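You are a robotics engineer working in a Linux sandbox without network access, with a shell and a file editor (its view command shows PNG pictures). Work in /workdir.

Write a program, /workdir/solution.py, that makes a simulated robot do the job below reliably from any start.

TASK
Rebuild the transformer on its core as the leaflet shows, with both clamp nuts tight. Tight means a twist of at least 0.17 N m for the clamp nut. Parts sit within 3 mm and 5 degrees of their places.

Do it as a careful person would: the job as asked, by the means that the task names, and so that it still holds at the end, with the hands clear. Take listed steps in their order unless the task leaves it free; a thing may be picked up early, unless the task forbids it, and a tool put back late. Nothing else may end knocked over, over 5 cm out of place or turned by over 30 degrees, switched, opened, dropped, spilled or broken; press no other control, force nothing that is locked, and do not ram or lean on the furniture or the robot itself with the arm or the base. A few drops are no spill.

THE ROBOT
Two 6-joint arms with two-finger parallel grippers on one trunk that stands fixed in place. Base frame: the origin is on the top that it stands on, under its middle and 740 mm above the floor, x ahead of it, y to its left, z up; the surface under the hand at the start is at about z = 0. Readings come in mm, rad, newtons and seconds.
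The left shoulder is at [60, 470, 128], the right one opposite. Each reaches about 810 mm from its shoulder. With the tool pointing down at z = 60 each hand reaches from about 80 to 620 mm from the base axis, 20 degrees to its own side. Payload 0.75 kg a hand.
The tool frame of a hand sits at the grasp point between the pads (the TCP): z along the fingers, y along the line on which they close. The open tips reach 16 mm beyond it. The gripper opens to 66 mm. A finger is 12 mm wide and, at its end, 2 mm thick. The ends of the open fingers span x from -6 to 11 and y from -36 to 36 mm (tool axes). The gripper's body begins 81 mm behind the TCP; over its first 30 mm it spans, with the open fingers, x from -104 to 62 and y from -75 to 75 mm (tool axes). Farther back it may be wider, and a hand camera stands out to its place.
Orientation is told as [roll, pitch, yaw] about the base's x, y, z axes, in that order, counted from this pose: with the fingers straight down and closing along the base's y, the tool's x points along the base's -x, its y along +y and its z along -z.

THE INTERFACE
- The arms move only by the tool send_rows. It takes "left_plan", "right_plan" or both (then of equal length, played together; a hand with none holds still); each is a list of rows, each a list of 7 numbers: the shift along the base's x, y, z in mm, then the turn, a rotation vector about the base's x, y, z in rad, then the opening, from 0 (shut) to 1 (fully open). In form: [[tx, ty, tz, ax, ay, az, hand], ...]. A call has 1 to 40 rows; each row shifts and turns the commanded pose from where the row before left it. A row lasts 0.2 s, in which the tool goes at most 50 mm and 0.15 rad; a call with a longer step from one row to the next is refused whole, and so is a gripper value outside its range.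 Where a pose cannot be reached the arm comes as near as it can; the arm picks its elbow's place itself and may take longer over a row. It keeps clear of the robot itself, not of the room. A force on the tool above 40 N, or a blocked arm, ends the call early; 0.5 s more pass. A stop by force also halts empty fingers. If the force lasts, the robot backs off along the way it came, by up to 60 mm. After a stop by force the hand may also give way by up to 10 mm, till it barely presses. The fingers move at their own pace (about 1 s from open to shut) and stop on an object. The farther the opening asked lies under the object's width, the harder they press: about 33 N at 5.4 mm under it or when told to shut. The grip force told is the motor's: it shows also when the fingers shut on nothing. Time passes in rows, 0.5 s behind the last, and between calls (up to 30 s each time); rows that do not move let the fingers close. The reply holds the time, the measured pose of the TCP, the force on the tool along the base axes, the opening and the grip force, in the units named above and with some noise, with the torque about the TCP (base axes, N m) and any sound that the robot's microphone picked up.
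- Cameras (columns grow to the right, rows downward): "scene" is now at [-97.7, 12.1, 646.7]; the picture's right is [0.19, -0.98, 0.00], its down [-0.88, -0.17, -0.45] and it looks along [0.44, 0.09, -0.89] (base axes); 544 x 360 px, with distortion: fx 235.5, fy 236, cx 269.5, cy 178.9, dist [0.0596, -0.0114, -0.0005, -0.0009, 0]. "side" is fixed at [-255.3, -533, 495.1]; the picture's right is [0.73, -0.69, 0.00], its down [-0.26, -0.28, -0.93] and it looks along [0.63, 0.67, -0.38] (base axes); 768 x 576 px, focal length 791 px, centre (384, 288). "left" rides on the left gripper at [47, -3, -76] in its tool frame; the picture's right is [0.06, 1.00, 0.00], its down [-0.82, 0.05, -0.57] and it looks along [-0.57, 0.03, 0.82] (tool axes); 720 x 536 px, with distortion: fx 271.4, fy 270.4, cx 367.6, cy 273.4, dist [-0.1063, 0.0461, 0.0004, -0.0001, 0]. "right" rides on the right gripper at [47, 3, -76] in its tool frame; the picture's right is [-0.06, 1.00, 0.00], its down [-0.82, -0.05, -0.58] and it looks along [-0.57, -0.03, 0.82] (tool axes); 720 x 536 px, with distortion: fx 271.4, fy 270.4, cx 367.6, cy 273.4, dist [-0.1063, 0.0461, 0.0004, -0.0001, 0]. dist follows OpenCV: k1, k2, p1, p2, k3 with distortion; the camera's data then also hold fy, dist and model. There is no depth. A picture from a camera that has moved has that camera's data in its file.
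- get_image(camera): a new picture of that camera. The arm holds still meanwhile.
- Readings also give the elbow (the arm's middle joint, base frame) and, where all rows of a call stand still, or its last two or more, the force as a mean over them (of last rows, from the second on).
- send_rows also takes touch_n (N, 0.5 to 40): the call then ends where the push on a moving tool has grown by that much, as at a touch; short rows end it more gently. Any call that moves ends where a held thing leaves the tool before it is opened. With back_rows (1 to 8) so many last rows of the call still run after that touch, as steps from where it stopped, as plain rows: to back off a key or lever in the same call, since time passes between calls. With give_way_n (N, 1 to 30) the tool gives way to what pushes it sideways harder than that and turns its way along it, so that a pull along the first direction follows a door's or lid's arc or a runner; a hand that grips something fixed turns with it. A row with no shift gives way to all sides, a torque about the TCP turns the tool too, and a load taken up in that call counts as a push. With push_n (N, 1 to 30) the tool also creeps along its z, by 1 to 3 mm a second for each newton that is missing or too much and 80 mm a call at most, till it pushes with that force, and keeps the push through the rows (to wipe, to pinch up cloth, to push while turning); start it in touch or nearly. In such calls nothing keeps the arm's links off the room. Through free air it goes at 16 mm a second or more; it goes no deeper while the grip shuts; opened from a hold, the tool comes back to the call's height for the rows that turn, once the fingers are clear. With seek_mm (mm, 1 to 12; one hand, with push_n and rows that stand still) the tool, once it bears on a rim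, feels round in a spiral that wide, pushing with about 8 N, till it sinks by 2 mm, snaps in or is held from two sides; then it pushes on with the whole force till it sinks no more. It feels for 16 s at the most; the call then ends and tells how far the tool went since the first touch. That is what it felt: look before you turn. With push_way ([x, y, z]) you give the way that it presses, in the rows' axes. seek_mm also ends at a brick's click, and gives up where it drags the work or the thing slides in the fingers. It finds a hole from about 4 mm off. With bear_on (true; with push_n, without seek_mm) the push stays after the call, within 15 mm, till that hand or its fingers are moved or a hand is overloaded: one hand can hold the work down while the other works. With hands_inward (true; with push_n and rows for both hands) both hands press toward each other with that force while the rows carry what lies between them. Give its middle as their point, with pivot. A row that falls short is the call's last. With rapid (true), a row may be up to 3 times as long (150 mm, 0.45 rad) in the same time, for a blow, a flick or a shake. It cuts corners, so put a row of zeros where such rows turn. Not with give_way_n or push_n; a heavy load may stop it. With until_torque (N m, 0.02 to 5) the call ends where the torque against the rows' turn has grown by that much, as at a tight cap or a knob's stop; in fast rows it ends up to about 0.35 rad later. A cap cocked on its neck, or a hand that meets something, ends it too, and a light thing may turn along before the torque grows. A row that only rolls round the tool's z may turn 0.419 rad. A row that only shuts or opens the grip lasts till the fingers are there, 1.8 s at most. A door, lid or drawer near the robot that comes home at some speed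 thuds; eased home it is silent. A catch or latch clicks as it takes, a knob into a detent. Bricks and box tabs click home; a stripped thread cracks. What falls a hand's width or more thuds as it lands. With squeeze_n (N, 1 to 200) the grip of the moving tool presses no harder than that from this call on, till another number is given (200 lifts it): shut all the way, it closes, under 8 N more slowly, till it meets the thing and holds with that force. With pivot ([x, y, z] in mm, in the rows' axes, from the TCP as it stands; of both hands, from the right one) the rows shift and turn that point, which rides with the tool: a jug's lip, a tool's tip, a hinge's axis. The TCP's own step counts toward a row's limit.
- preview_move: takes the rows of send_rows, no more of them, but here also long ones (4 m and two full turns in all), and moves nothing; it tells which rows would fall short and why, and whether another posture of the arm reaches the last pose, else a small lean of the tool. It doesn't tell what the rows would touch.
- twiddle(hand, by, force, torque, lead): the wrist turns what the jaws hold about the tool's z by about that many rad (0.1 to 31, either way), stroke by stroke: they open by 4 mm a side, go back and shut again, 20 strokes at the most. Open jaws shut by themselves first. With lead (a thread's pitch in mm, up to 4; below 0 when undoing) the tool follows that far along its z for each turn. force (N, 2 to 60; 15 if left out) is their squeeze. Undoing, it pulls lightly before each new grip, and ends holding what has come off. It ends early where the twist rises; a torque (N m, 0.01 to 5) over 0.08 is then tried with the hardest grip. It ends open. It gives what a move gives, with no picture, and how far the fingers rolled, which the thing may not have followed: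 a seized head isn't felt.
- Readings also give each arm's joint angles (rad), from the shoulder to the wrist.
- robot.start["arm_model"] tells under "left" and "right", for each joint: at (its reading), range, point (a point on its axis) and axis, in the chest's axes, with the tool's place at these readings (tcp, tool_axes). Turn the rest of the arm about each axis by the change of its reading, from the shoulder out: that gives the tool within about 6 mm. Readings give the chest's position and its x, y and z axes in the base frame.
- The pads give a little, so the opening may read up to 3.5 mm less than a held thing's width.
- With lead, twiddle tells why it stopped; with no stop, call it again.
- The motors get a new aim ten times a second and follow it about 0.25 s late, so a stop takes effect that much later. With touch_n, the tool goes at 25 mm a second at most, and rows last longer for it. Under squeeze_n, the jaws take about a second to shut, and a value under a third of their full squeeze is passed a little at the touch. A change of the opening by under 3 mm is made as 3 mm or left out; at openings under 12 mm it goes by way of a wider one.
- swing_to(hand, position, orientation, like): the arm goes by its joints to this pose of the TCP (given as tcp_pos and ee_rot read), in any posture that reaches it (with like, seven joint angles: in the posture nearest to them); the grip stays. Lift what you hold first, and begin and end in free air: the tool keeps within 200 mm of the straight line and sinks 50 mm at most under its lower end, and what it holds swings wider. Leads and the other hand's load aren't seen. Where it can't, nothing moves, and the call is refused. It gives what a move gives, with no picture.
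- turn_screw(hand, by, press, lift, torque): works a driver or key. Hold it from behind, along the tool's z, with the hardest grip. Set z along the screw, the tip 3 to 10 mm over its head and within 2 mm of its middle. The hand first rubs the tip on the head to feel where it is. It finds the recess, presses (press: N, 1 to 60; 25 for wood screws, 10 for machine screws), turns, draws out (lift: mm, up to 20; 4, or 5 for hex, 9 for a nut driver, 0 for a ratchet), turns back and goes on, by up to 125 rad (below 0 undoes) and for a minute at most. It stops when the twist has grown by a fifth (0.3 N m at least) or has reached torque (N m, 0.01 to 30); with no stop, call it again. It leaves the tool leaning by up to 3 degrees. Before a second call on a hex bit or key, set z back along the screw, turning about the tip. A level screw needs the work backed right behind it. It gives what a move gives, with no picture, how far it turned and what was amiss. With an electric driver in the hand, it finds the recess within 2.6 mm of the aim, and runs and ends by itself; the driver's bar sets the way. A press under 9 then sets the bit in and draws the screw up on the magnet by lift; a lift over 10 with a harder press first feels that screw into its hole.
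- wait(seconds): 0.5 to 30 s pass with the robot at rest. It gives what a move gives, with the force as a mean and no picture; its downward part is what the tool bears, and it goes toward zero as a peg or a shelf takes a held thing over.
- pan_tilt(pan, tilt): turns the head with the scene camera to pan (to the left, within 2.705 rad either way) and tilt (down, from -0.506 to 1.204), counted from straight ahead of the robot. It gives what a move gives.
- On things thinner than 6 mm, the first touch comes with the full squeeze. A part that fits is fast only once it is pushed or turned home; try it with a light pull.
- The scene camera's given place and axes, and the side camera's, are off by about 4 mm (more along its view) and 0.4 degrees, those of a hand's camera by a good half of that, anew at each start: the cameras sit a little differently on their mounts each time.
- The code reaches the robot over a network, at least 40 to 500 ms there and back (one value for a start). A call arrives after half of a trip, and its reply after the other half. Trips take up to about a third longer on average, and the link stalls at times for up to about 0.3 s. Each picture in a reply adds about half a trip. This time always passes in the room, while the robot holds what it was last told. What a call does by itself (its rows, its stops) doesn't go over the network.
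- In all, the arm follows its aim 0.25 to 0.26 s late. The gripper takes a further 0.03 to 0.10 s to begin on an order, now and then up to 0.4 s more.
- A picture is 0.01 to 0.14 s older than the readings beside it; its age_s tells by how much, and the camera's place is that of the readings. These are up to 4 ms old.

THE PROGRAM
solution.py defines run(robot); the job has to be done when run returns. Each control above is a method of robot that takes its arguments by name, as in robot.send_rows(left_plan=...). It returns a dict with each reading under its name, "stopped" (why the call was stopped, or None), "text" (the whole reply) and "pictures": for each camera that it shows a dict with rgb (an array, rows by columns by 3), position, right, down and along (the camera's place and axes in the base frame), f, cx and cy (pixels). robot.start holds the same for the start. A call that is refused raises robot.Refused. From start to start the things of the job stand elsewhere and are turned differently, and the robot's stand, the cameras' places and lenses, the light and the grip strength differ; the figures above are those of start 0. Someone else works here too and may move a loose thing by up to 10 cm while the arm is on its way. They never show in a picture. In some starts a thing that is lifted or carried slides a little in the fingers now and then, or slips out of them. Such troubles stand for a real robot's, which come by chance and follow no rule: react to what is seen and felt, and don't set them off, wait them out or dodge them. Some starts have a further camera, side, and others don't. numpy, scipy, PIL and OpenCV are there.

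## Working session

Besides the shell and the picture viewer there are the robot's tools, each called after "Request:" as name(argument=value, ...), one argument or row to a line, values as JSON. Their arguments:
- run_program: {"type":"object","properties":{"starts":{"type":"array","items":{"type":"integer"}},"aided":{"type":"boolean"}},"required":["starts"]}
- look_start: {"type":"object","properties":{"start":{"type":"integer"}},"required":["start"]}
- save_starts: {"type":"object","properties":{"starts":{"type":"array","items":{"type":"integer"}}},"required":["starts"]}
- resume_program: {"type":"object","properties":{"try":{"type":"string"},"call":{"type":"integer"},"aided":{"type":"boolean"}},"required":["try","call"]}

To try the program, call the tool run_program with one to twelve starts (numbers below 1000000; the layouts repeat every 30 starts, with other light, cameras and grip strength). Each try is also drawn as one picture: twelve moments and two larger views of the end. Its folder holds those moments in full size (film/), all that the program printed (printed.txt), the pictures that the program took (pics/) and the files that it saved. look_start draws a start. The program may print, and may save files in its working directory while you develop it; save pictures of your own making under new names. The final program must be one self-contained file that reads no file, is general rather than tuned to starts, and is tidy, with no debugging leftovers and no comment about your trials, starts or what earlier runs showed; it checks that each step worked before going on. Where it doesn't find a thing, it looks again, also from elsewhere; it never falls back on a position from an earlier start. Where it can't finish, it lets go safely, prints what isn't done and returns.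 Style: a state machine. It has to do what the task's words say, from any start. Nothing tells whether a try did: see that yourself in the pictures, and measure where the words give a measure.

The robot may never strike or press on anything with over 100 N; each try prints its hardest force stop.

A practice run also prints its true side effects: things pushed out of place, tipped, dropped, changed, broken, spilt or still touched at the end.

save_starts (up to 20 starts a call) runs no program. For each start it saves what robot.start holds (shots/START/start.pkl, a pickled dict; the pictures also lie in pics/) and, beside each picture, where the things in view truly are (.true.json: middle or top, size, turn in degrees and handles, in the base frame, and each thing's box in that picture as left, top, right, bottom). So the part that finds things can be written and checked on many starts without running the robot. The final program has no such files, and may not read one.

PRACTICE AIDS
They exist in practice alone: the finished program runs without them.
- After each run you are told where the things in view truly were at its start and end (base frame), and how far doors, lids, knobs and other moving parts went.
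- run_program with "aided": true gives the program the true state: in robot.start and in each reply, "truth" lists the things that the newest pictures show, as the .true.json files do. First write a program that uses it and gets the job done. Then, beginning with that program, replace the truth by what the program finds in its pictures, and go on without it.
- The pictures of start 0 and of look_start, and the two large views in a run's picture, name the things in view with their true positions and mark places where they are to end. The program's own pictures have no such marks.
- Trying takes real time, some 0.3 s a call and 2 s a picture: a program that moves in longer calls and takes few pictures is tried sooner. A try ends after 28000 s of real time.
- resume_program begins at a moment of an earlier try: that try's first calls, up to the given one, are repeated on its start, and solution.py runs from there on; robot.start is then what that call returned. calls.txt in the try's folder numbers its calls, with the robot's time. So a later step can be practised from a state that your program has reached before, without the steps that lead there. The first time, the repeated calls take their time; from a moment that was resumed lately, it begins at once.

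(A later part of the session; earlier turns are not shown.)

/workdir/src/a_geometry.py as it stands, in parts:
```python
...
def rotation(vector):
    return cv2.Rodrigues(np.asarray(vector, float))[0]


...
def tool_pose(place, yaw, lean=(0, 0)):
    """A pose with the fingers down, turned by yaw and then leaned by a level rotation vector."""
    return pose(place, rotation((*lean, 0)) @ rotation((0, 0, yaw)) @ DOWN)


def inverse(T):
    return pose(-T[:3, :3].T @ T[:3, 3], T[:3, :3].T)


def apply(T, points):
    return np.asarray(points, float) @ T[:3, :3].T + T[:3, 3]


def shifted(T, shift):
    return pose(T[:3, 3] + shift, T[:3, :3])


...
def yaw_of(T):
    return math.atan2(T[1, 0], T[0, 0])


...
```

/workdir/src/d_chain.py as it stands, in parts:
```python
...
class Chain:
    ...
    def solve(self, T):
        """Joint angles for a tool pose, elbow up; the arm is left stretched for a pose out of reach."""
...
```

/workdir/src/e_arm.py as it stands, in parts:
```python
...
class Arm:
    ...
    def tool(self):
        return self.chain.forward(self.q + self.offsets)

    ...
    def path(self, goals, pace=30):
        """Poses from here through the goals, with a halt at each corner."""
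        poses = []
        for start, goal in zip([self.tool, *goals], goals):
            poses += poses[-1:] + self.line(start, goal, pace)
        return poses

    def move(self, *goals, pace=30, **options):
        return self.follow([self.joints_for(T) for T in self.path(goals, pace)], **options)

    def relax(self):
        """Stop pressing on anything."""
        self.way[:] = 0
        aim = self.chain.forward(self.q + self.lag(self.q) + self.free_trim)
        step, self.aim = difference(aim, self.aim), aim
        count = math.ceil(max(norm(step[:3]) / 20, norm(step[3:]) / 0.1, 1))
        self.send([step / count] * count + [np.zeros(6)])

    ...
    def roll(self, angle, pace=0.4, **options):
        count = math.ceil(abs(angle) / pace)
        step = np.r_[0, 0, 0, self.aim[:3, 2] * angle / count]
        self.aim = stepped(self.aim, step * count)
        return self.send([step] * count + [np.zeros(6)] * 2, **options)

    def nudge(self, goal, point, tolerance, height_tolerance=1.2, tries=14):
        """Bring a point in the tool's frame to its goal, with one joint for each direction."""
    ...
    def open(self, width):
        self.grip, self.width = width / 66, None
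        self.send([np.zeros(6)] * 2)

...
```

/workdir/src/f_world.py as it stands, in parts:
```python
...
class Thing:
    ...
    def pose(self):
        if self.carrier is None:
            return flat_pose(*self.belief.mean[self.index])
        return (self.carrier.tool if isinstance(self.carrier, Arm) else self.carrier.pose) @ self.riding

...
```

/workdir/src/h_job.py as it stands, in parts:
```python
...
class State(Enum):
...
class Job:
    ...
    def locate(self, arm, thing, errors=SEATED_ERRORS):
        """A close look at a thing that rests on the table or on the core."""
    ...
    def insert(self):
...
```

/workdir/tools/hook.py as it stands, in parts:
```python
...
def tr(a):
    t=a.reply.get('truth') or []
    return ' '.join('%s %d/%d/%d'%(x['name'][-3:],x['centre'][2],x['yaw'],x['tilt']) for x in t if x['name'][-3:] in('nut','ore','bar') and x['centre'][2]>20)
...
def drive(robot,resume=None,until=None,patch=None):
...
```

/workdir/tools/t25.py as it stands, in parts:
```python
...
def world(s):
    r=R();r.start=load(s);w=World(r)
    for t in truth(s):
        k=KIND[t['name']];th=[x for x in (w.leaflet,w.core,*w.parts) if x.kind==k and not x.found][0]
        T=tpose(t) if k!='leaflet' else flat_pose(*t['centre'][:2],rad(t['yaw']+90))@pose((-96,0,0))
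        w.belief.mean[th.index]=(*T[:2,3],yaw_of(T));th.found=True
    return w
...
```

Request:
resume_program(
  try="019_start23",
  call=396,
  aided=true,
)

```text
start 23: the program ran to its end; ended at 981 s after 320 calls; force stops 0; side effects: none; picture: runs/023_start23/film.png
truly, at the start (base frame, mm): transformer core middle [264.0, -16.0, 53.0], turned 104.0 degrees; bare winding middle [302.0, 304.0, 10.0], turned -35.0 degrees; taped winding middle [390.0, -182.0, 10.0], turned -149.0 degrees; iron yoke middle [331.0, 158.0, 8.0], turned -136.0 degrees; clamp bar middle [421.0, 69.0, 5.0], turned -81.0 degrees; small iron shunt middle [420.0, -94.0, 5.0], turned 91.0 degrees; small iron shunt middle [304.0, -286.0, 5.0], turned -113.0 degrees; clamp nut middle [523.0, 214.0, 7.0], turned 136.0 degrees; clamp nut middle [283.0, -188.0, 7.0], turned -140.0 degrees; leaflet middle [625.0, -62.0, 133.0], turned -91.0 degrees
truly, at the end (base frame, mm): transformer core middle [264.0, -16.0, 53.0], turned 103.0 degrees; bare winding middle [264.0, -17.0, 33.0], turned -77.0 degrees; taped winding middle [264.0, -15.0, 61.0], turned -77.0 degrees; iron yoke middle [264.0, -17.0, 79.0], turned -77.0 degrees; clamp bar middle [264.0, -17.0, 92.0], turned -77.0 degrees; clamp nut middle [248.0, 50.0, 104.0], turned -5.0 degrees; clamp nut middle [280.0, -82.0, 104.0], turned -94.0 degrees
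17 ore 53/103/0 bar 92/-77/0 nut 104/-5/0 nut 104/-85/0 op 23.3 
    roll [0.12]  at 0.19 [278.4 -82.2 116.9] F [2 3 0] tw 0.13 lead 0.017 ore 53/103/0 bar 92/-77/0 nut 104/-5/0 nut 104/-85/0 op 23.1 
    roll [0.12]  at 0.30 [278.4 -82.3 116.9] F [3 5 1] tw 0.18 lead 0.020 ore 53/103/0 bar 92/-77/0 nut 104/-5/0 nut 104/-85/0 op 23.1 
    roll [0.12]  at 0.42 [278.5 -82.4 116.9] F [2 1 0] tw 0.17 lead 0.019 ore 53/103/0 bar 92/-77/0 nut 104/-5/0 nut 104/-86/0 op 23.3 
    roll [0.12]  at 0.54 [278.5 -82.5 116.9] F [3 4 1] tw 0.16 lead 0.021 ore 53/103/0 bar 92/-77/0 nut 104/-5/0 nut 104/-86/0 op 23.3 
    roll [0.12]  at 0.66 [278.6 -82.6 116.9] F [1 1 0] tw 0.09 lead 0.018 ore 53/103/0 bar 92/-77/0 nut 104/-5/0 nut 104/-86/0 op 23.3 
    roll [0.12]  at 0.78 [278.4 -82.6 117.3] F [ 1  1 -1] tw 0.14 lead 0.022 ore 53/103/0 bar 92/-77/0 nut 104/-5/0 nut 104/-86/0 op 23.1 
    roll [0.12]  at 0.90 [277.3 -83.  117.1] F [1 2 0] tw 0.16 lead 0.020 ore 53/103/0 bar 92/-77/0 nut 104/-5/0 nut 104/-87/0 op 23.1 
the nut holds 0.14 N m
    nudge True 0 calls [ 0.83 -1.67  0.8 ] [  0.    1.1 -14.1]
    roll [-3.7]  at -2.80 [277.3 -82.5 117.4] F [-1 -3  0] tw -0.07 lead 0.002 ore 53/103/0 bar 92/-77/0 nut 104/-5/0 nut 104/-87/0 op 40.1 
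    v053 c704 core s0.80 n135 chi0 [ 0.1  0.1  0.1  0.  -0.  -0. ]
    v054 c704 nut s0.76 n75 chi0 [-0.2  0.   0.   0.   0.   0. ]
    nudge True 2 calls [ 0.39 -0.37  0.51] [ -0.9   0.5 133.9]
    closed 23.1 22.7
    nut on core [-67.91   0.16  96.81]
    roll [0.12]  at -2.71 [278.4 -82.2 117.3] F [ 0 -1  1] tw 0.23 lead 0.026 ore 53/103/0 bar 92/-77/0 nut 104/-5/0 nut 104/-87/0 op 23.1 
    roll [0.12]  at -2.59 [278.7 -82.2 117.4] F [-2 -2  0] tw 0.25 lead 0.030 ore 53/103/0 bar 92/-77/0 nut 104/-5/0 nut 104/-92/0 op 23.1 
    roll [0.12]  at -2.46 [280.1 -81.7 117.5] F [1 2 0] tw 0.17 lead 0.022 ore 53/103/0 bar 92/-77/0 nut 104/-5/0 nut 104/-93/0 op 22.9 
    roll [0.12]  at -2.35 [281.  -81.6 117.6] F [ 1 -1  0] tw 0.24 lead 0.030 ore 53/103/0 bar 92/-77/0 nut 104/-5/0 nut 104/-94/0 op 22.9 
the nut holds 0.21 N m
    move [281 -82 159] err [ 0.1  0.7  2.7  0.5 -0.3  0.1] F [ 1  2 -4] 
== CHECK call 714 687s 
    v055 c715 core s0.74 n229 chi2 [ 0.  -0.5 -0.1 -0.1  0.  -0.1]
    v056 c715 nut s0.73 n68 chi0 [-0.4 -0.  -0.3  0.1 -0.2 -0. ]
nut: [ 0.1  0.4 -0.3] mm, [-0.2  0.  -0. ] degrees from its seat
== PLAN call 715 688s 
== FINISH call 715 688s 
    move [ 280 -451  230] err [ 2.3  2.   1.4 -0.1  0.5 -0.1] F [ 2  1 -4]
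```

```bash
cd /workdir && grep -v -e "    v0" -e "    v1" -e closed -e "    move" runs/023_start23/printed.txt | cut -c1-200 | sed -e 's/ore 53/c/' -e 's/nut //g'
```

```text
== RUN_NUT call 396 137s 
    roll [2.68]  at 2.79 [246.3  47.9 118.8] F [ 2 -3  2] tw 0.06 lead 0.009 c/104/0 bar 92/-77/0 110/-94/0 105/-94/0 op 23.1 
    nudge True 5 calls [ 0.04 -0.45 -1.52] [  -1.3    3.  -130.4]
    roll [-5.59]  at -2.80 [246.1  49.2 121.5] F [-1  5  0] tw 0.01 lead 0.003 c/104/0 bar 92/-77/0 110/-94/0 105/-94/0 op 39.9 
    nudge True 2 calls [-0.1   0.09  1.  ] [ -2.2   2.1 -90.7]
    on core [ 68.21   0.12 101.99]
    roll [5.6]  at 2.79 [245.2  49.2 122.9] F [ 2 -4 -2] tw 0.07 lead 0.009 c/104/0 bar 92/-77/0 109/-56/0 105/-94/0 op 23.3 
    nudge True 0 calls [ 0.32  0.2  -0.91] [  -1.2    2.9 -130.3]
    roll [-5.59]  at -2.80 [245.9  49.6 123.5] F [ 1 -3  0] tw 0.01 lead 0.002 c/104/0 bar 92/-77/0 109/-56/0 105/-94/0 op 40.3 
    nudge True 4 calls [-0.41  0.15 -0.7 ] [ -1.7   2.1 -90.8]
    on core [ 68.19   0.12 101.1 ]
    roll [5.61]  at 2.80 [245.   49.8 119.9] F [0 2 0] tw 0.05 lead 0.007 c/104/0 bar 92/-77/0 108/-11/0 105/-94/0 op 23.3 
    nudge True 0 calls [2.45 0.4  1.25] [  -1.6    3.5 -130. ]
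    roll [-5.59]  at -2.79 [243.8  50.2 120.3] F [ 0  4 -2] tw -0.02 lead 0.001 c/104/0 bar 92/-77/0 108/-11/0 105/-94/0 op 40.3 
    nudge True 3 calls [0.34 0.42 0.53] [ -2.1   2.4 -90.3]
    on core [ 68.09   0.04 100.25]
    roll [5.59]  at 2.79 [246.   48.4 120.3] F [-1  5  0] tw 0.06 lead 0.006 c/104/0 bar 92/-77/0 107/29/0 105/-94/0 op 23.1 
    nudge True 0 calls [-0.26  0.74 -0.03] [  -1.4    3.  -130.2]
    roll [-5.59]  at -2.80 [247.9  48.9 120.2] F [ 1 -2 -1] tw -0.03 lead 0.000 c/104/0 bar 92/-77/0 107/29/0 105/-94/0 op 40.1 
    nudge True 3 calls [ 0.6  -0.    0.23] [ -2.5   2.3 -90.5]
    on core [68.2   0.11 99.47]
    roll [5.6]  at 2.79 [245.6  49.  120.1] F [-3  7  0] tw 0.03 lead 0.010 c/104/0 bar 92/-77/0 106/67/0 105/-94/0 op 23.3 
    nudge True 0 calls [-0.05  0.89 -0.4 ] [  -1.6    2.9 -130.6]
    roll [-5.59]  at -2.80 [245.6  48.3 120.3] F [0 1 0] tw -0.02 lead 0.004 c/104/0 bar 92/-77/0 106/67/0 105/-94/0 op 40.3 
    nudge True 5 calls [0.39 0.73 0.  ] [ -2.5   1.8 -90.7]
    on core [68.15  0.18 98.45]
    roll [5.6]  at 2.79 [244.9  49.6 117. ] F [-1  0  2] tw 0.02 lead 0.007 c/104/0 bar 92/-77/0 105/111/0 105/-94/0 op 23.1 
    nudge True 0 calls [ 1.02 -0.54  1.38] [  -2.9    3.6 -130.6]
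    roll [-5.59]  at -2.80 [245.5  50.2 117.6] F [-2  5 -2] tw -0.02 lead 0.000 c/104/0 bar 92/-77/0 105/111/0 105/-94/0 op 40.1 
    nudge True 2 calls [ 0.16 -0.18  0.49] [ -3.4   2.3 -91.1]
    on core [68.15  0.1  97.54]
    roll [0.85]  at -1.95 [245.9  48.6 117.8] F [ 0 -2  2] tw 0.02 lead 0.003 c/104/0 bar 92/-77/0 105/62/0 105/-94/0 op 23.3 
== TIGHTEN call 457 237s 
    nudge True 0 calls [-0.31  1.27  0.66] [ -3.1   0.5 -42.3]
    roll [-0.85]  at -2.79 [246.4  47.6 117.6] F [ 0  2 -1] tw 0.00 lead 0.007 c/104/0 bar 92/-77/0 105/62/0 105/-94/0 op 40.3 
    nudge True 1 calls [ 0.49 -0.26  0.38] [ -3.5   2.1 -90.8]
    on core [68.16  0.09 97.44]
    roll [0.12]  at -2.68 [246.1  49.9 118. ] F [-2  3  0] tw 0.06 lead 0.003 c/104/0 bar 92/-77/0 105/56/0 105/-94/0 op 23.3 
    roll [0.3]  at -2.39 [246.4  49.8 118. ] F [-2  4  0] tw 0.02 lead 0.005 c/104/0 bar 92/-77/0 105/40/0 105/-94/0 op 23.3 
    roll [0.3]  at -2.08 [246.6  49.7 118.1] F [-1  2  0] tw 0.07 lead 0.000 c/104/0 bar 92/-77/0 105/23/0 105/-94/0 op 23.3 
    roll [0.3]  at -1.79 [246.9  49.2 117.9] F [-2  5  0] tw 0.05 lead 0.006 c/104/0 bar 92/-77/0 105/6/0 105/-94/0 op 23.5 
    roll [0.3]  at -1.48 [247.   48.9 117.9] F [ 2 -4  1] tw 0.01 lead 0.005 c/104/0 bar 92/-77/0 105/-12/0 105/-94/0 op 23.5 
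    roll [0.3]  at -1.18 [247.1  48.9 117.9] F [ 2 -4  1] tw 0.03 lead 0.001 c/104/0 bar 92/-77/0 105/-29/0 105/-94/0 op 23.5 
    roll [0.3]  at -0.89 [247.   48.5 117.9] F [ 2 -4  2] tw 0.01 lead 0.005 c/104/0 bar 92/-77/0 105/-46/0 105/-94/0 op 23.3 
    roll [0.3]  at -0.58 [246.6  48.3 117.8] F [-2  3  0] tw -0.00 lead 0.002 c/104/0 bar 92/-77/0 105/-63/0 105/-94/0 op 23.3 
    roll [0.3]  at -0.28 [246.4  48.1 117.8] F [0 0 0] tw -0.02 lead 0.000 c/104/0 bar 92/-77/0 105/-80/0 105/-94/0 op 23.3 
    roll [0.3]  at 0.02 [246.2  48.1 117.9] F [-2  6  0] tw 0.05 lead 0.002 c/104/0 bar 92/-77/0 105/-96/0 105/-94/0 op 23.3 
    roll [0.3]  at 0.32 [246.   48.2 118. ] F [0 0 1] tw 0.08 lead 0.000 c/104/0 bar 92/-77/0 104/-113/0 105/-94/0 op 23.3 
    roll [0.3]  at 0.62 [245.8  48.3 118. ] F [-3  6  0] tw 0.03 lead 0.000 c/104/0 bar 92/-77/0 104/-130/0 105/-94/0 op 23.3 
    roll [0.3]  at 0.92 [245.7  48.4 118.1] F [ 1 -4  2] tw 0.02 lead 0.003 c/104/0 bar 92/-77/0 104/-147/0 105/-94/0 op 23.3 
    roll [0.3]  at 1.22 [245.6  48.5 118. ] F [ 1 -2  1] tw 0.04 lead 0.001 c/104/0 bar 92/-77/0 104/-164/0 105/-94/0 op 23.3 
    roll [0.3]  at 1.52 [245.5  48.6 118. ] F [ 2 -4  2] tw 0.04 lead 0.001 c/104/0 bar 92/-77/0 104/179/0 105/-94/0 op 23.5 
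    roll [0.3]  at 1.82 [245.5  48.7 118. ] F [-1  2 -1] tw 0.06 lead 0.002 c/104/0 bar 92/-77/0 104/162/0 105/-94/0 op 23.5 
    roll [0.3]  at 2.12 [245.4  48.8 118.3] F [-2  7 -1] tw 0.05 lead 0.000 c/104/0 bar 92/-77/0 104/144/0 105/-94/0 op 23.3 
    roll [0.3]  at 2.42 [245.4  48.9 118.3] F [-1  4  0] tw 0.04 lead 0.001 c/104/0 bar 92/-77/0 104/127/0 105/-94/0 op 23.3 
    roll [0.3]  at 2.72 [245.5  49.1 118.3] F [-1  1  0] tw 0.06 lead 0.001 c/104/0 bar 92/-77/0 104/110/0 105/-94/0 op 23.3 
    roll [0.3]  at 3.02 [245.6  49.1 118.2] F [ 2 -4  2] tw 0.06 lead 0.003 c/104/0 bar 92/-77/0 104/94/0 105/-94/0 op 23.3 
the holds 0.04 N m
    nudge True 0 calls [-0.21  0.92  0.49] [  -2.9    2.9 -117.7]
    roll [-5.82]  at -2.80 [245.8  48.8 118. ] F [-3  8 -2] tw -0.01 lead 0.004 c/104/0 bar 92/-77/0 104/94/0 105/-94/0 op 40.3 
    nudge True 2 calls [ 0.    0.62 -0.29] [ -3.4   2.  -90.9]
    on core [68.09  0.09 96.71]
    roll [0.12]  at -2.69 [245.8  48.7 118. ] F [ 0 -1  0] tw 0.10 lead 0.009 c/104/0 bar 92/-77/0 104/88/0 105/-94/0 op 23.3 
    roll [0.3]  at -2.39 [245.9  48.8 117.9] F [ 2 -5  1] tw 0.05 lead 0.007 c/104/0 bar 92/-76/0 104/71/0 105/-94/0 op 23.3 
    roll [0.3]  at -2.09 [246.1  48.8 118. ] F [-2  5  0] tw -0.01 lead 0.004 c/104/0 bar 92/-76/0 104/54/0 105/-94/0 op 23.3 
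    roll [0.3]  at -1.79 [246.1  48.7 118. ] F [-1  2  0] tw 0.07 lead 0.005 c/104/0 bar 92/-76/0 104/37/0 105/-94/0 op 23.5 
    roll [0.3]  at -1.49 [246.1  48.7 118. ] F [ 1  1 -1] tw 0.06 lead 0.007 c/104/0 bar 92/-76/0 104/20/0 105/-94/0 op 23.5 
    roll [0.3]  at -1.19 [246.   48.7 117.9] F [-1  3  0] tw 0.12 lead 0.009 c/104/0 bar 92/-76/1 104/10/0 105/-94/0 op 23.3 
    roll [0.3]  at -0.90 [244.6  49.1 117.9] F [-3  4  0] tw 0.11 lead 0.013 c/104/0 bar 92/-76/1 104/5/0 105/-94/0 op 23.3 
    roll [0.12]  at -0.77 [244.1  49.4 118.1] F [-3  6  1] tw 0.15 lead 0.013 c/104/0 bar 92/-76/1 104/2/0 105/-94/0 op 23.3 
    roll [0.12]  at -0.66 [243.1  50.3 118.2] F [-3  6  2] tw 0.17 lead 0.018 c/104/0 bar 92/-76/1 104/1/0 105/-94/0 op 23.1 
the holds 0.13 N m
    nudge True 1 calls [ 1.74 -1.54 -0.37] [-3.2 -2.8 31.4]
    roll [-2.14]  at -2.80 [244.9  51.7 117.9] F [-1  3  0] tw 0.02 lead 0.002 c/104/0 bar 92/-76/1 104/1/0 105/-94/0 op 39.9 
    nudge True 5 calls [-0.21  0.64  0.12] [ -3.8   1.6 -91.3]
    on core [68.13  0.22 96.44]
    roll [0.12]  at -2.70 [246.   49.  116.5] F [0 0 3] tw 0.08 lead 0.014 c/104/0 bar 92/-76/1 104/0/0 105/-94/0 op 23.3 
    roll [0.3]  at -2.40 [245.9  48.6 116.4] F [-1  3  1] tw 0.20 lead 0.019 c/104/0 bar 92/-76/1 104/-3/0 105/-94/0 op 23.3 
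    roll [0.12]  at -2.28 [245.5  47.6 116.3] F [1 0 4] tw 0.13 lead 0.017 c/104/0 bar 92/-76/1 104/-4/0 105/-94/0 op 23.3 
    roll [0.12]  at -2.16 [244.5  46.6 116.1] F [-1  1  2] tw 0.11 lead 0.013 c/103/0 bar 92/-76/1 104/-5/0 105/-94/0 op 23.1 
the holds 0.11 N m
== CHECK call 517 341s 
nut: [ 0.1  0.3 -0.7] mm, [-0.   0.1  0. ] degrees from its seat
== PLAN call 518 342s 
== TAKE call 518 342s ('right', 'nut', array([278., -83.]), 'lean 0', 'seat', '0.3')
    nudge True 1 calls [ 0.38  0.17 -0.04] [0.4 0.1 0. ]
== RUN_NUT call 527 354s 
== TIGHTEN call 527 354s 
    nudge True 0 calls [ 0.4  -0.18 -1.23] [   0.4   -1.  -103.6]
    roll [-2.13]  at -2.79 [276.5 -82.3 117.7] F [-3 -7 -1] tw -0.03 lead 0.009 c/103/0 bar 92/-76/1 104/-5/0 105/-94/0 op 39.9 
    nudge True 2 calls [-0.07 -0.43  0.53] [  0.9   1.1 134.6]
    on core [-67.89   0.26  97.59]
    roll [0.12]  at -2.69 [278.1 -82.5 118. ] F [-2 -3  1] tw 0.10 lead 0.008 c/103/0 bar 92/-76/1 104/-5/0 105/-100/0 op 23.1 
    roll [0.3]  at -2.39 [278.  -82.6 118. ] F [-4 -5  1] tw 0.06 lead 0.009 c/103/0 bar 92/-76/0 104/-5/0 105/-117/0 op 23.1 
    roll [0.3]  at -2.09 [278.1 -82.6 118. ] F [-3 -4  0] tw 0.06 lead 0.009 c/103/0 bar 92/-76/0 104/-5/0 105/-135/0 op 23.1 
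    roll [0.3]  at -1.79 [278.2 -82.6 117.9] F [-4 -7  0] tw 0.08 lead 0.013 c/103/0 bar 92/-76/0 104/-5/0 105/-152/0 op 23.1 
    roll [0.3]  at -1.49 [278.1 -82.6 117.9] F [-2 -4  2] tw 0.10 lead 0.015 c/103/0 bar 92/-76/0 104/-5/0 105/-169/0 op 23.1 
    roll [0.3]  at -1.19 [278.1 -82.6 117.8] F [-3 -4  1] tw 0.09 lead 0.006 c/104/0 bar 92/-76/0 104/-5/0 105/174/0 op 23.1 
    roll [0.3]  at -0.89 [278.2 -82.6 117.8] F [-2 -5  1] tw 0.05 lead 0.008 c/104/0 bar 92/-76/0 104/-5/0 105/157/0 op 23.1 
    roll [0.3]  at -0.58 [278.1 -82.6 117.7] F [ 0 -1  2] tw 0.04 lead 0.004 c/104/0 bar 92/-76/0 104/-5/0 105/140/0 op 23.1 
    roll [0.3]  at -0.29 [278.1 -82.5 117.6] F [2 4 6] tw 0.07 lead 0.007 c/104/0 bar 92/-76/0 104/-5/0 105/123/0 op 23.1 
    roll [0.3]  at 0.01 [278.2 -82.4 117.5] F [1 3 6] tw 0.03 lead 0.011 c/104/0 bar 92/-76/0 104/-5/0 105/107/0 op 23.1 
    roll [0.3]  at 0.31 [278.1 -82.2 117.3] F [2 1 2] tw 0.08 lead 0.008 c/104/0 bar 92/-76/0 104/-5/0 105/90/0 op 23.1 
    roll [0.3]  at 0.62 [278.4 -82.2 117.2] F [0 2 2] tw 0.10 lead 0.002 c/104/0 bar 92/-77/0 104/-5/0 105/74/0 op 23.1 
    roll [0.3]  at 0.91 [278.5 -82.3 117.1] F [0 2 3] tw 0.10 lead 0.010 c/104/0 bar 92/-77/0 104/-5/0 104/57/0 op 23.1 
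    roll [0.3]  at 1.22 [278.5 -82.4 117.2] F [1 2 6] tw 0.10 lead 0.003 c/104/0 bar 92/-77/0 104/-5/0 104/40/0 op 23.1 
    roll [0.3]  at 1.51 [278.5 -82.7 117.1] F [-3 -3  3] tw 0.12 lead 0.014 c/104/0 bar 92/-77/0 104/-5/0 104/23/0 op 23.1 
    roll [0.3]  at 1.81 [278.6 -83.  117.2] F [-3 -5  1] tw 0.15 lead 0.013 c/104/0 bar 92/-77/0 104/-5/0 104/6/0 op 23.1 
    roll [0.12]  at 1.92 [278.6 -83.1 117.1] F [-4 -6  0] tw 0.15 lead 0.015 c/104/0 bar 92/-77/0 104/-5/0 104/0/0 op 23.1 
    roll [0.12]  at 2.05 [278.5 -83.  117.2] F [-5 -8  0] tw 0.12 lead 0.013 c/104/0 bar 92/-77/0 104/-5/0 104/-7/0 op 23.1 
    roll [0.12]  at 2.17 [278.5 -83.1 117.2] F [-4 -6  0] tw 0.11 lead 0.012 c/104/0 bar 92/-77/0 104/-5/0 104/-13/0 op 23.1 
    roll [0.12]  at 2.29 [278.4 -83.1 117.2] F [-4 -5  0] tw 0.15 lead 0.014 c/104/0 bar 92/-77/0 104/-5/0 104/-19/0 op 23.1 
    roll [0.12]  at 2.40 [278.3 -82.9 117.2] F [-4 -8 -1] tw 0.15 lead 0.017 c/104/0 bar 92/-77/0 104/-5/0 104/-22/0 op 23.1 
    roll [0.12]  at 2.52 [278.2 -82.9 117.3] F [-4 -7 -3] tw 0.13 lead 0.018 c/104/0 bar 92/-77/0 104/-5/0 104/-27/0 op 23.1 
    roll [0.12]  at 2.65 [278.2 -82.9 117.5] F [-4 -6  0] tw 0.13 lead 0.011 c/104/0 bar 92/-77/0 104/-5/0 104/-32/0 op 23.3 
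    roll [0.12]  at 2.76 [278.1 -83.  117.5] F [-3 -5 -1] tw 0.19 lead 0.018 c/104/0 bar 92/-77/0 104/-5/0 104/-38/0 op 23.3 
    roll [0.12]  at 2.88 [278.1 -83.  117.6] F [-4 -8 -2] tw 0.15 lead 0.017 c/104/0 bar 92/-77/0 104/-5/0 104/-42/0 op 23.3 
the holds 0.14 N m
    nudge True 0 calls [-0.56  0.16  1.08] [  1.    1.3 100.1]
    roll [-5.69]  at -2.80 [278.6 -84.  116.3] F [-2 -5 -1] tw 0.00 lead 0.004 c/104/0 bar 92/-77/0 104/-5/0 104/-42/0 op 40.3 
    nudge True 3 calls [-0.35  0.15  0.11] [  0.6   1.7 134.1]
    on core [-67.83   0.13  96.98]
    roll [0.12]  at -2.70 [277.9 -82.7 118. ] F [3 5 1] tw 0.16 lead 0.015 c/104/0 bar 92/-77/0 104/-5/0 104/-42/0 op 23.1 
    roll [0.12]  at -2.58 [277.  -83.2 118.3] F [2 1 0] tw 0.13 lead 0.016 c/103/0 bar 92/-77/0 104/-5/0 104/-43/0 op 23.1 
    roll [0.12]  at -2.46 [276.8 -83.1 118.2] F [3 5 1] tw 0.15 lead 0.020 c/103/0 bar 92/-77/0 104/-5/0 104/-46/0 op 23.1 
    roll [0.12]  at -2.35 [276.6 -83.1 118.4] F [3 7 0] tw 0.20 lead 0.021 c/103/0 bar 92/-77/0 104/-5/0 104/-47/0 op 23.3 
    roll [0.12]  at -2.22 [276.6 -82.8 118.3] F [4 8 0] tw 0.15 lead 0.015 c/103/0 bar 92/-77/0 104/-5/0 104/-48/0 op 23.3 
    roll [0.12]  at -2.10 [276.2 -82.7 118.4] F [2 6 0] tw 0.12 lead 0.020 c/103/0 bar 92/-77/0 104/-5/0 104/-48/0 op 23.3 
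    roll [0.12]  at -1.99 [276.3 -82.5 118.4] F [3 6 1] tw 0.16 lead 0.025 c/103/0 bar 92/-77/0 104/-5/0 104/-49/0 op 23.1 
    roll [0.12]  at -1.87 [276.9 -82.4 118.3] F [5 7 1] tw 0.17 lead 0.027 c/103/0 bar 92/-77/0 104/-5/0 104/-50/0 op 23.1 
    roll [0.12]  at -1.75 [276.6 -82.3 118.5] F [ 4  7 -1] tw 0.14 lead 0.021 c/103/0 bar 92/-77/0 104/-5/0 104/-51/0 op 23.3 
    roll [0.12]  at -1.63 [276.5 -82.1 118.4] F [4 8 0] tw 0.11 lead 0.020 c/103/0 bar 92/-77/0 104/-5/0 104/-52/0 op 23.3 
    roll [0.12]  at -1.50 [275.8 -81.4 118.7] F [ 7 10  0] tw 0.15 lead 0.018 c/103/0 bar 92/-77/0 104/-5/0 104/-52/0 op 23.3 
the holds 0.15 N m
    nudge True 1 calls [ 0.88 -0.19 -0.28] [  -0.1   -0.8 -151.6]
    roll [-1.29]  at -2.80 [278.4 -84.  118.6] F [-2 -4 -2] tw -0.03 lead 0.001 c/103/0 bar 92/-77/0 104/-5/0 104/-52/0 op 40.3 
    nudge True 7 calls [ 0.19 -0.79  0.6 ] [  0.7   0.9 134.7]
    on core [-68.     0.22  96.76]
    roll [0.12]  at -2.69 [278.  -82.5 117.7] F [ 2  4 -1] tw 0.15 lead 0.018 c/103/0 bar 92/-77/0 104/-5/0 104/-53/0 op 23.3 
    roll [0.12]  at -2.57 [278.1 -82.7 118. ] F [ 2  4 -1] tw 0.09 lead 0.015 c/103/0 bar 92/-77/0 104/-5/0 104/-53/0 op 23.3 
    roll [0.12]  at -2.45 [278.1 -82.7 118.1] F [ 0  0 -3] tw 0.12 lead 0.019 c/103/0 bar 92/-77/0 104/-5/0 104/-54/0 op 23.1 
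    roll [0.3]  at -2.15 [278.7 -82.4 118.2] F [ 2  3 -2] tw 0.15 lead 0.019 c/103/0 bar 92/-77/0 104/-5/0 104/-61/0 op 23.1 
    roll [0.12]  at -2.04 [279.6 -82.7 118.2] F [4 8 1] tw 0.20 lead 0.027 c/103/0 bar 92/-77/0 104/-5/0 104/-63/0 op 23.1 
the holds 0.12 N m
== CHECK call 599 488s 
nut: [ 0.2  0.3 -0.3] mm, [-0.2 -0.1  0. ] degrees from its seat
== PLAN call 600 489s 
== TAKE call 600 489s ('left', 'nut', array([245.,  49.]), 'lean 0', 'seat', '0.3')
    nudge True 1 calls [ 0.09  0.31 -0.56] [-0.4 -0.3  0.1]
== RUN_NUT call 609 503s 
== TIGHTEN call 609 503s 
    nudge True 0 calls [-0.09  0.12  0.3 ] [-0.6 -0.8 76.2]
    roll [-2.92]  at -2.80 [245.9  50.4 116.9] F [-3  7 -3] tw -0.01 lead 0.006 c/103/0 bar 92/-77/0 104/-5/0 104/-63/0 op 40.1 
    nudge True 5 calls [0.4  0.29 0.65] [ -1.2   0.9 -91.3]
    on core [68.11  0.2  96.44]
    roll [0.12]  at -2.71 [245.6  46.8 117.3] F [ 1 -5 -2] tw 0.23 lead 0.028 c/103/0 bar 92/-77/0 104/-5/0 104/-63/0 op 23.1 
    roll [0.12]  at -2.58 [244.8  45.4 117.4] F [  6 -14  -1] tw 0.19 lead 0.020 c/103/0 bar 92/-77/0 104/-5/0 104/-63/0 op 22.9 
    roll [0.12]  at -2.46 [244.1  44.4 117.3] F [ 0 -5 -3] tw 0.17 lead 0.015 c/103/0 bar 92/-77/0 104/-5/0 104/-63/0 op 22.5 
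    roll [0.12]  at -2.33 [242.5  43.3 117.6] F [ 2 -7 -1] tw 0.02 lead 0.003 c/103/0 bar 92/-77/0 104/-5/0 104/-63/0 op 21.4 
the holds 0.14 N m
    nudge True 2 calls [ 0.58  2.23 -0.6 ] [ -0.5   0.4 -63.9]
    roll [-0.47]  at -2.80 [245.8  47.6 118. ] F [ 1 -4  0] tw 0.03 lead 0.002 c/103/0 bar 92/-77/0 104/-5/0 104/-63/0 op 40.5 
    nudge True 1 calls [-0.19  0.47  0.65] [ -0.8   0.6 -91.2]
    on core [68.03  0.24 96.4 ]
    roll [0.12]  at -2.71 [245.9  49.6 116.8] F [ 0 -1  0] tw 0.16 lead 0.024 c/103/0 bar 92/-77/0 104/-5/0 104/-63/0 op 23.3 
    roll [0.12]  at -2.58 [246.   49.6 116.8] F [ 0 -2  0] tw 0.11 lead 0.017 c/103/0 bar 92/-77/0 104/-5/0 104/-63/0 op 23.3 
    roll [0.12]  at -2.46 [246.1  49.7 116.8] F [ 2 -4  1] tw 0.17 lead 0.023 c/103/0 bar 92/-77/0 104/-5/0 104/-63/0 op 23.1 
    roll [0.12]  at -2.35 [245.4  48.7 116.8] F [ 1 -5  0] tw 0.17 lead 0.026 c/103/0 bar 92/-77/0 104/-5/0 104/-63/0 op 23.1 
the holds 0.14 N m
    nudge True 0 calls [0.27 0.48 0.55] [ -0.7   0.5 -65.1]
    roll [-0.45]  at -2.80 [245.2  49.3 117.2] F [ 0  0 -1] tw -0.06 lead 0.003 c/103/0 bar 92/-77/0 104/-5/0 104/-63/0 op 40.1 
    nudge True 0 calls [ 0.51 -0.09  0.09] [ -0.9   0.8 -91. ]
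    on core [68.07  0.22 96.3 ]
    roll [0.12]  at -2.70 [245.6  49.7 117.3] F [-2  2  0] tw 0.15 lead 0.019 c/103/0 bar 92/-77/0 104/-5/0 104/-63/0 op 23.3 
    roll [0.12]  at -2.58 [245.7  49.8 117.2] F [ 0 -2  0] tw 0.13 lead 0.018 c/103/0 bar 92/-77/0 104/-5/0 104/-63/0 op 23.3 
    roll [0.12]  at -2.46 [245.7  49.6 117.3] F [ 0 -3 -1] tw 0.16 lead 0.016 c/103/0 bar 92/-77/0 104/-5/0 104/-63/0 op 23.1 
    roll [0.12]  at -2.34 [245.6  48.6 117.3] F [ 1 -4  0] tw 0.15 lead 0.018 c/103/0 bar 92/-77/0 104/-5/0 104/-63/0 op 23.1 
the holds 0.13 N m
== CHECK call 647 563s 
nut: [ 0.1  0.3 -0.7] mm, [-0.1  0.1  0. ] degrees from its seat
== PLAN call 648 565s 
== TAKE call 648 565s ('right', 'nut', array([278., -83.]), 'lean 0', 'seat', '0.3')
    nudge True 2 calls [0.09 0.17 0.93] [ 0.1 -0.2 -0.1]
== RUN_NUT call 658 577s 
== TIGHTEN call 658 577s 
    nudge True 0 calls [ 0.1  -0.46  0.18] [   0.1   -0.1 -104. ]
    roll [-2.12]  at -2.80 [278.1 -84.1 117. ] F [1 3 0] tw -0.00 lead 0.001 c/103/0 bar 92/-77/0 104/-5/0 104/-63/0 op 39.9 
    nudge True 2 calls [-0.09  0.36  0.31] [  0.1   0.6 134.5]
    on core [-67.9    0.15  96.68]
    roll [0.12]  at -2.70 [278.1 -82.5 117.4] F [-3 -6  0] tw 0.11 lead 0.019 c/103/0 bar 92/-77/0 104/-5/0 104/-64/0 op 23.1 
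    roll [0.3]  at -2.40 [279.8 -81.9 117.5] F [1 0 0] tw 0.11 lead 0.019 c/103/0 bar 92/-77/0 104/-5/0 104/-71/0 op 23.1 
    roll [0.3]  at -2.10 [281.6 -82.3 117.5] F [ 0 -3  1] tw 0.17 lead 0.019 c/103/0 bar 92/-77/0 104/-5/0 104/-79/0 op 22.9 
    roll [0.12]  at -1.98 [283.  -83.  117.6] F [3 0 0] tw 0.09 lead 0.017 c/103/0 bar 92/-77/0 104/-5/0 104/-79/0 op 22.5 
the holds 0.11 N m
    nudge True 1 calls [-0.59  0.11  0.  ] [   0.2   -0.6 -178.4]
    roll [-0.82]  at -2.80 [277.8 -83.1 117.7] F [1 3 2] tw 0.02 lead 0.002 c/103/0 bar 92/-77/0 104/-5/0 104/-80/0 op 40.3 
    nudge True 0 calls [0.09 0.38 0.06] [  0.    0.8 134.6]
    on core [-67.85   0.2   96.78]
    roll [0.12]  at -2.69 [277.4 -83.  117.8] F [-3 -6  0] tw 0.08 lead 0.013 c/103/0 bar 92/-77/0 104/-5/0 104/-80/0 op 23.3 
    roll [0.3]  at -2.39 [277.4 -82.9 117.8] F [-1 -1  0] tw 0.11 lead 0.017 c/103/0 bar 92/-77/0 104/-5/0 104/-80/0 op 23.1 
    roll [0.3]  at -2.09 [277.3 -82.7 117.8] F [-1 -2  0] tw 0.07 lead 0.015 c/103/0 bar 92/-77/0 104/-5/0 104/-80/0 op 23.3 
    roll [0.3]  at -1.80 [277.1 -82.5 117.8] F [1 2 4] tw 0.15 lead 0.023 c/103/0 bar 92/-77/0 104/-5/0 104/-81/0 op 23.1 
    roll [0.3]  at -1.49 [277.  -82.3 117.8] F [1 3 0] tw 0.17 lead 0.013 c/103/0 bar 92/-77/0 104/-5/0 104/-81/0 op 23.1 
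    roll [0.12]  at -1.38 [277.1 -82.4 117.2] F [4 4 5] tw 0.15 lead 0.025 c/103/0 bar 92/-77/0 104/-5/0 104/-81/0 op 23.1 
    roll [0.12]  at -1.26 [276.9 -82.  117.3] F [-2 -3  0] tw 0.17 lead 0.021 c/103/0 bar 92/-77/0 104/-5/0 104/-82/0 op 23.1 
    roll [0.12]  at -1.14 [277.  -81.9 117.4] F [-1  0  0] tw 0.15 lead 0.023 c/103/0 bar 92/-77/0 104/-5/0 104/-82/0 op 23.3 
    roll [0.12]  at -1.01 [277.  -81.6 117.3] F [0 0 0] tw 0.11 lead 0.014 c/103/0 bar 92/-77/0 104/-5/0 104/-82/0 op 23.3 
    roll [0.12]  at -0.90 [277.2 -81.7 117.4] F [0 0 0] tw 0.12 lead 0.019 c/103/0 bar 92/-77/0 104/-5/0 104/-83/0 op 23.1 
    roll [0.12]  at -0.78 [277.4 -81.7 117.4] F [2 4 1] tw 0.14 lead 0.021 c/103/0 bar 92/-77/0 104/-5/0 104/-83/0 op 23.1 
    roll [0.12]  at -0.66 [277.5 -81.8 117.4] F [3 4 0] tw 0.18 lead 0.026 c/103/0 bar 92/-77/0 104/-5/0 104/-83/0 op 23.3 
    roll [0.12]  at -0.54 [277.8 -81.7 117.3] F [2 4 1] tw 0.15 lead 0.021 c/103/0 bar 92/-77/0 104/-5/0 104/-84/0 op 23.3 
    roll [0.12]  at -0.42 [277.9 -81.7 117.3] F [2 5 3] tw 0.12 lead 0.018 c/103/0 bar 92/-77/0 104/-5/0 104/-84/0 op 23.1 
    roll [0.12]  at -0.31 [278.  -81.8 117.3] F [2 4 0] tw 0.17 lead 0.027 c/103/0 bar 92/-77/0 104/-5/0 104/-84/0 op 23.1 
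    roll [0.12]  at -0.18 [278.2 -81.9 117.3] F [2 3 1] tw 0.14 lead 0.022 c/103/0 bar 92/-77/0 104/-5/0 104/-84/0 op 23.1 
    roll [0.12]  at -0.06 [278.3 -81.8 117.2] F [2 4 3] tw 0.18 lead 0.024 c/103/0 bar 92/-77/0 104/-5/0 104/-85/0 op 23.3 
    roll [0.12]  at 0.06 [278.4 -82.  116.9] F [4 6 1] tw 0.15 lead 0.017 c/103/0 bar 92/-77/0 104/-5/0 104/-85/0 op 23.3 
    roll [0.12]  at 0.19 [278.4 -82.2 116.9] F [2 3 0] tw 0.13 lead 0.017 c/103/0 bar 92/-77/0 104/-5/0 104/-85/0 op 23.1 
    roll [0.12]  at 0.30 [278.4 -82.3 116.9] F [3 5 1] tw 0.18 lead 0.020 c/103/0 bar 92/-77/0 104/-5/0 104/-85/0 op 23.1 
    roll [0.12]  at 0.42 [278.5 -82.4 116.9] F [2 1 0] tw 0.17 lead 0.019 c/103/0 bar 92/-77/0 104/-5/0 104/-86/0 op 23.3 
    roll [0.12]  at 0.54 [278.5 -82.5 116.9] F [3 4 1] tw 0.16 lead 0.021 c/103/0 bar 92/-77/0 104/-5/0 104/-86/0 op 23.3 
    roll [0.12]  at 0.66 [278.6 -82.6 116.9] F [1 1 0] tw 0.09 lead 0.018 c/103/0 bar 92/-77/0 104/-5/0 104/-86/0 op 23.3 
    roll [0.12]  at 0.78 [278.4 -82.6 117.3] F [ 1  1 -1] tw 0.14 lead 0.022 c/103/0 bar 92/-77/0 104/-5/0 104/-86/0 op 23.1 
    roll [0.12]  at 0.90 [277.3 -83.  117.1] F [1 2 0] tw 0.16 lead 0.020 c/103/0 bar 92/-77/0 104/-5/0 104/-87/0 op 23.1 
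the holds 0.14 N m
    nudge True 0 calls [ 0.83 -1.67  0.8 ] [  0.    1.1 -14.1]
    roll [-3.7]  at -2.80 [277.3 -82.5 117.4] F [-1 -3  0] tw -0.07 lead 0.002 c/103/0 bar 92/-77/0 104/-5/0 104/-87/0 op 40.1 
    nudge True 2 calls [ 0.39 -0.37  0.51] [ -0.9   0.5 133.9]
    on core [-67.91   0.16  96.81]
    roll [0.12]  at -2.71 [278.4 -82.2 117.3] F [ 0 -1  1] tw 0.23 lead 0.026 c/103/0 bar 92/-77/0 104/-5/0 104/-87/0 op 23.1 
    roll [0.12]  at -2.59 [278.7 -82.2 117.4] F [-2 -2  0] tw 0.25 lead 0.030 c/103/0 bar 92/-77/0 104/-5/0 104/-92/0 op 23.1 
    roll [0.12]  at -2.46 [280.1 -81.7 117.5] F [1 2 0] tw 0.17 lead 0.022 c/103/0 bar 92/-77/0 104/-5/0 104/-93/0 op 22.9 
    roll [0.12]  at -2.35 [281.  -81.6 117.6] F [ 1 -1  0] tw 0.24 lead 0.030 c/103/0 bar 92/-77/0 104/-5/0 104/-94/0 op 22.9 
the holds 0.21 N m
== CHECK call 714 687s 
nut: [ 0.1  0.4 -0.3] mm, [-0.2  0.  -0. ] degrees from its seat
== PLAN call 715 688s 
== FINISH call 715 688s 
```

```bash
cd /workdir && cat > tools/gripexp.py <<'EOF'
from hook import *
import hook
def quiet(f,*a,**k):
    import io,contextlib
    with contextlib.redirect_stdout(io.StringIO()): return f(*a,**k)
def lead(arm): return (arm.chain.solve(arm.aim)[5]-arm.q[5])*np.sign(arm.chain.axes[5]@arm.chain.tool[:3,2])
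def trial(j,dx,tip,at=-2.0,steps=(0.04,)*6,dy=0,look=True,tilt=None):
    _, arm, nut, _, _, seat = j.trip
    around=lambda T,tip: pose(T[:3,3]+tip*UP,DOWN)
    P=(dx,dy,TIP)
    def prep():
        arm.relax();nut.carrier,nut.riding=j.world.core,pose((seat.x,0,j.nut_height));arm.open(40)
        arm.nudge(shifted(around(j.core_seen@nut.riding,max(tip,3)),-TIP*arm.tool[:3,2]*0+0),(0,0,TIP),4,2) if 0 else None
        arm.nudge(pose((j.core_seen@nut.riding)[:3,3]+(TIP+max(tip,3))*UP,DOWN),(0,0,0),4,2)
        arm.roll(at-0.05-arm.rolled);arm.roll(0.05)
        seen=j.locate(arm,nut,ON_STUD_ERRORS)
        if tilt is not None:
            for _ in range(2):
                yaw=yaw_of(arm.tool@pose(axes=DOWN));G=tool_pose(seen[:3,3]+(TIP+tip+3)*UP,yaw)@pose(axes=rotation(np.radians([*tilt,0])))
                arm.move(shifted(G,seen[:3,3]+(tip+2)*UP-apply(G,P)))
            seen=j.locate(arm,nut,ON_STUD_ERRORS)
        goal=seen[:3,3]+tip*UP
        arm.nudge(pose(goal-arm.tool[:3,:3]@P,arm.tool[:3,:3]),P,0.4,0.6)
        return seen
    seen=quiet(prep);l0=lead(arm)
    quiet(arm.close,23.6);nut.carrier,nut.riding=arm,inverse(arm.tool)@seen
    rel=lambda:apply(inverse(arm.tool),apply(seen,(0,0,tip)))
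    r0=rel();ax=np.degrees(arm.tool[2,:2]);op=[arm.opening];L=[];tw=[];xs=[]
    for s in steps:
        quiet(arm.roll,s);L.append((lead(arm)-l0)*8);tw.append(arm.twist);op.append(arm.opening);xs.append(rel()[0])
        if abs(rel()[0]-r0[0])>1.8:break
    print('dx %.1f tip %.1f at %.1f | x %.1f y %.1f tip %.1f tilt'%(dx,tip,at,r0[0],r0[1],tip+r0[2]-TIP),ax.round(1),'op',op[0],op[-1],'T',np.array(L),'tw %.2f'%np.mean(tw[1:]),'x_end %.1f'%xs[-1],'F',(arm.reply[arm.side+'_force']@arm.tool[:3,:3]).round(),tr(arm).split('nut')[1:],flush=True)
EOF
cat > solution.py <<'EOF'
import sys; sys.path.insert(0,'/workdir/tools')
from gripexp import *
def tighten(j):
    for tip in (3.3,1.5,5.5,8):
        for dx in (0,2,4,-2,0):
            trial(j,dx,tip)
    for at in (-2.7,-1.4,-0.7,0,0.7,1.4,2.1):
        trial(j,1,3.3,at)
    return State.END
Job.tighten=tighten
def run(robot):
    drive(robot,resume='023_start23/ck609_TIGHTEN')
EOF
```

```text
(no output)
```

Request:
resume_program(
  try="023_start23",
  call=609,
  aided=true,
)

```text
start 23: the program ran to its end; ended at 1417 s after 502 calls; force stops 0; side effects: tf nut0 is still touched; picture: runs/024_start23/film.png
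truly, at the start (base frame, mm): transformer core middle [264.0, -16.0, 53.0], turned 104.0 degrees; bare winding middle [302.0, 304.0, 10.0], turned -35.0 degrees; taped winding middle [390.0, -182.0, 10.0], turned -149.0 degrees; iron yoke middle [331.0, 158.0, 8.0], turned -136.0 degrees; clamp bar middle [421.0, 69.0, 5.0], turned -81.0 degrees; small iron shunt middle [420.0, -94.0, 5.0], turned 91.0 degrees; small iron shunt middle [304.0, -286.0, 5.0], turned -113.0 degrees; clamp nut middle [523.0, 214.0, 7.0], turned 136.0 degrees; clamp nut middle [283.0, -188.0, 7.0], turned -140.0 degrees; leaflet middle [625.0, -62.0, 133.0], turned -91.0 degrees
truly, at the end (base frame, mm): transformer core middle [264.0, -16.0, 53.0], turned 103.0 degrees; bare winding middle [264.0, -17.0, 33.0], turned -77.0 degrees; taped winding middle [265.0, -15.0, 61.0], turned -77.0 degrees; iron yoke middle [265.0, -17.0, 79.0], turned -77.0 degrees; clamp bar middle [264.0, -17.0, 92.0], turned -77.0 degrees; small iron shunt middle [259.0, 8.0, 47.0], turned 103.0 degrees; small iron shunt middle [270.0, -38.0, 47.0], turned -77.0 degrees; clamp nut middle [249.0, 50.0, 104.0], turned -5.0 degrees; clamp nut middle [280.0, -82.0, 104.0], turned -63.0 degrees; leaflet middle [625.0, -62.0, 133.0], turned -91.0 degrees
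11 0.12 0.16 0.12 0.11 0.18] tw 0.14 x_end 4.6 F [-0. -6. -0.] [' 104/-5/0 ', ' 104/-63/0']
dx -2.0 tip 5.5 at -2.0 | x -3.2 y -0.2 tip 5.7 tilt [0.5 1.2] op 23.1 22.5 T [0.13 0.08 0.1  0.15 0.1  0.08] tw 0.10 x_end -5.5 F [-0.  1. -1.] [' 104/-5/0 ', ' 104/-63/0']
dx 0.0 tip 5.5 at -2.0 | x 0.4 y -0.1 tip 5.6 tilt [0.4 1.5] op 23.3 23.1 T [0.14 0.11 0.11 0.15 0.11 0.13] tw 0.13 x_end -1.1 F [  2.  -4. -10.] [' 104/-5/0 ', ' 104/-63/0']
dx 0.0 tip 8.0 at -2.0 | x 0.3 y -0.1 tip 8.6 tilt [0.9 1.1] op 23.1 23.1 T [0.17 0.13 0.16 0.12 0.14 0.18] tw 0.18 x_end -1.0 F [ 1. -0.  1.] [' 104/-5/0 ', ' 104/-63/0']
dx 2.0 tip 8.0 at -2.0 | x 1.7 y -0.2 tip 8.8 tilt [0.9 1.1] op 23.1 23.1 T [0.13 0.14 0.1  0.13 0.14 0.16] tw 0.14 x_end 1.9 F [ 2. -9. -1.] [' 104/-5/0 ', ' 104/-63/0']
dx 4.0 tip 8.0 at -2.0 | x 3.7 y -0.1 tip 7.6 tilt [0.8 1.6] op 23.3 23.1 T [0.13 0.17 0.14 0.2  0.21 0.18] tw 0.14 x_end 2.8 F [-1.  7. -0.] [' 104/-5/0 ', ' 104/-63/0']
dx -2.0 tip 8.0 at -2.0 | x -2.2 y -0.2 tip 8.0 tilt [1.1 1. ] op 23.1 23.1 T [0.21 0.16 0.19 0.15 0.15 0.17] tw 0.19 x_end -3.9 F [-0.  2. -0.] [' 104/-5/0 ', ' 104/-63/0']
dx 0.0 tip 8.0 at -2.0 | x 0.0 y -0.3 tip 8.3 tilt [1.1 1.1] op 23.1 23.1 T [0.07 0.09 0.14 0.14 0.13 0.12] tw 0.15 x_end 1.4 F [-0.  1. -3.] [' 104/-5/0 ', ' 104/-63/0']
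dx 1.0 tip 3.3 at -2.7 | x 1.1 y -0.2 tip 3.5 tilt [-0.8  2.2] op 23.3 23.3 T [0.14 0.15 0.06 0.08 0.09 0.12] tw 0.12 x_end 0.9 F [-5.  5. -1.] [' 104/-5/0 ', ' 104/-63/0']
dx 1.0 tip 3.3 at -1.4 | x 1.0 y -0.3 tip 3.4 tilt [1.9 1.2] op 23.1 23.3 T [0.15 0.16 0.17 0.2  0.16 0.16] tw 0.18 x_end 1.8 F [-1. -2.  0.] [' 104/-5/0 ', ' 104/-63/0']
dx 1.0 tip 3.3 at -0.7 | x 0.5 y -0.0 tip 3.7 tilt [ 2.3 -0.8] op 23.1 23.3 T [0.11 0.18 0.18 0.11 0.09 0.11] tw 0.17 x_end 0.5 F [-3. -1. -1.] [' 104/-5/0 ', ' 104/-63/0']
dx 1.0 tip 3.3 at 0.0 | x 1.7 y 0.0 tip 2.9 tilt [ 1.1 -2.1] op 23.3 23.1 T [0.1  0.11 0.11 0.12 0.15 0.12] tw 0.12 x_end 2.2 F [ 4. -1. -2.] [' 104/-5/0 ', ' 104/-63/0']
dx 1.0 tip 3.3 at 0.7 | x 1.4 y 0.0 tip 2.7 tilt [-0.3 -3. ] op 23.1 23.3 T [0.08 0.1  0.12 0.14 0.2  0.2 ] tw 0.17 x_end 2.1 F [ 3. -6.  0.] [' 104/-5/0 ', ' 104/-63/0']
dx 1.0 tip 3.3 at 1.4 | x 1.1 y 0.2 tip 3.8 tilt [-1.7 -2.7] op 23.3 23.3 T [0.14 0.16 0.18 0.18 0.13] tw 0.18 x_end 3.3 F [ -2. -12.  -3.] [' 104/-5/0 ', ' 104/-63/0']
dx 1.0 tip 3.3 at 2.1 | x 0.4 y -0.1 tip 3.7 tilt [-2.8 -1.1] op 23.3 23.1 T [0.09 0.12 0.16 0.13 0.16 0.2 ] tw 0.15 x_end 0.5 F [-5. -5. -0.] [' 104/-5/0 ', ' 104/-63/0']
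```

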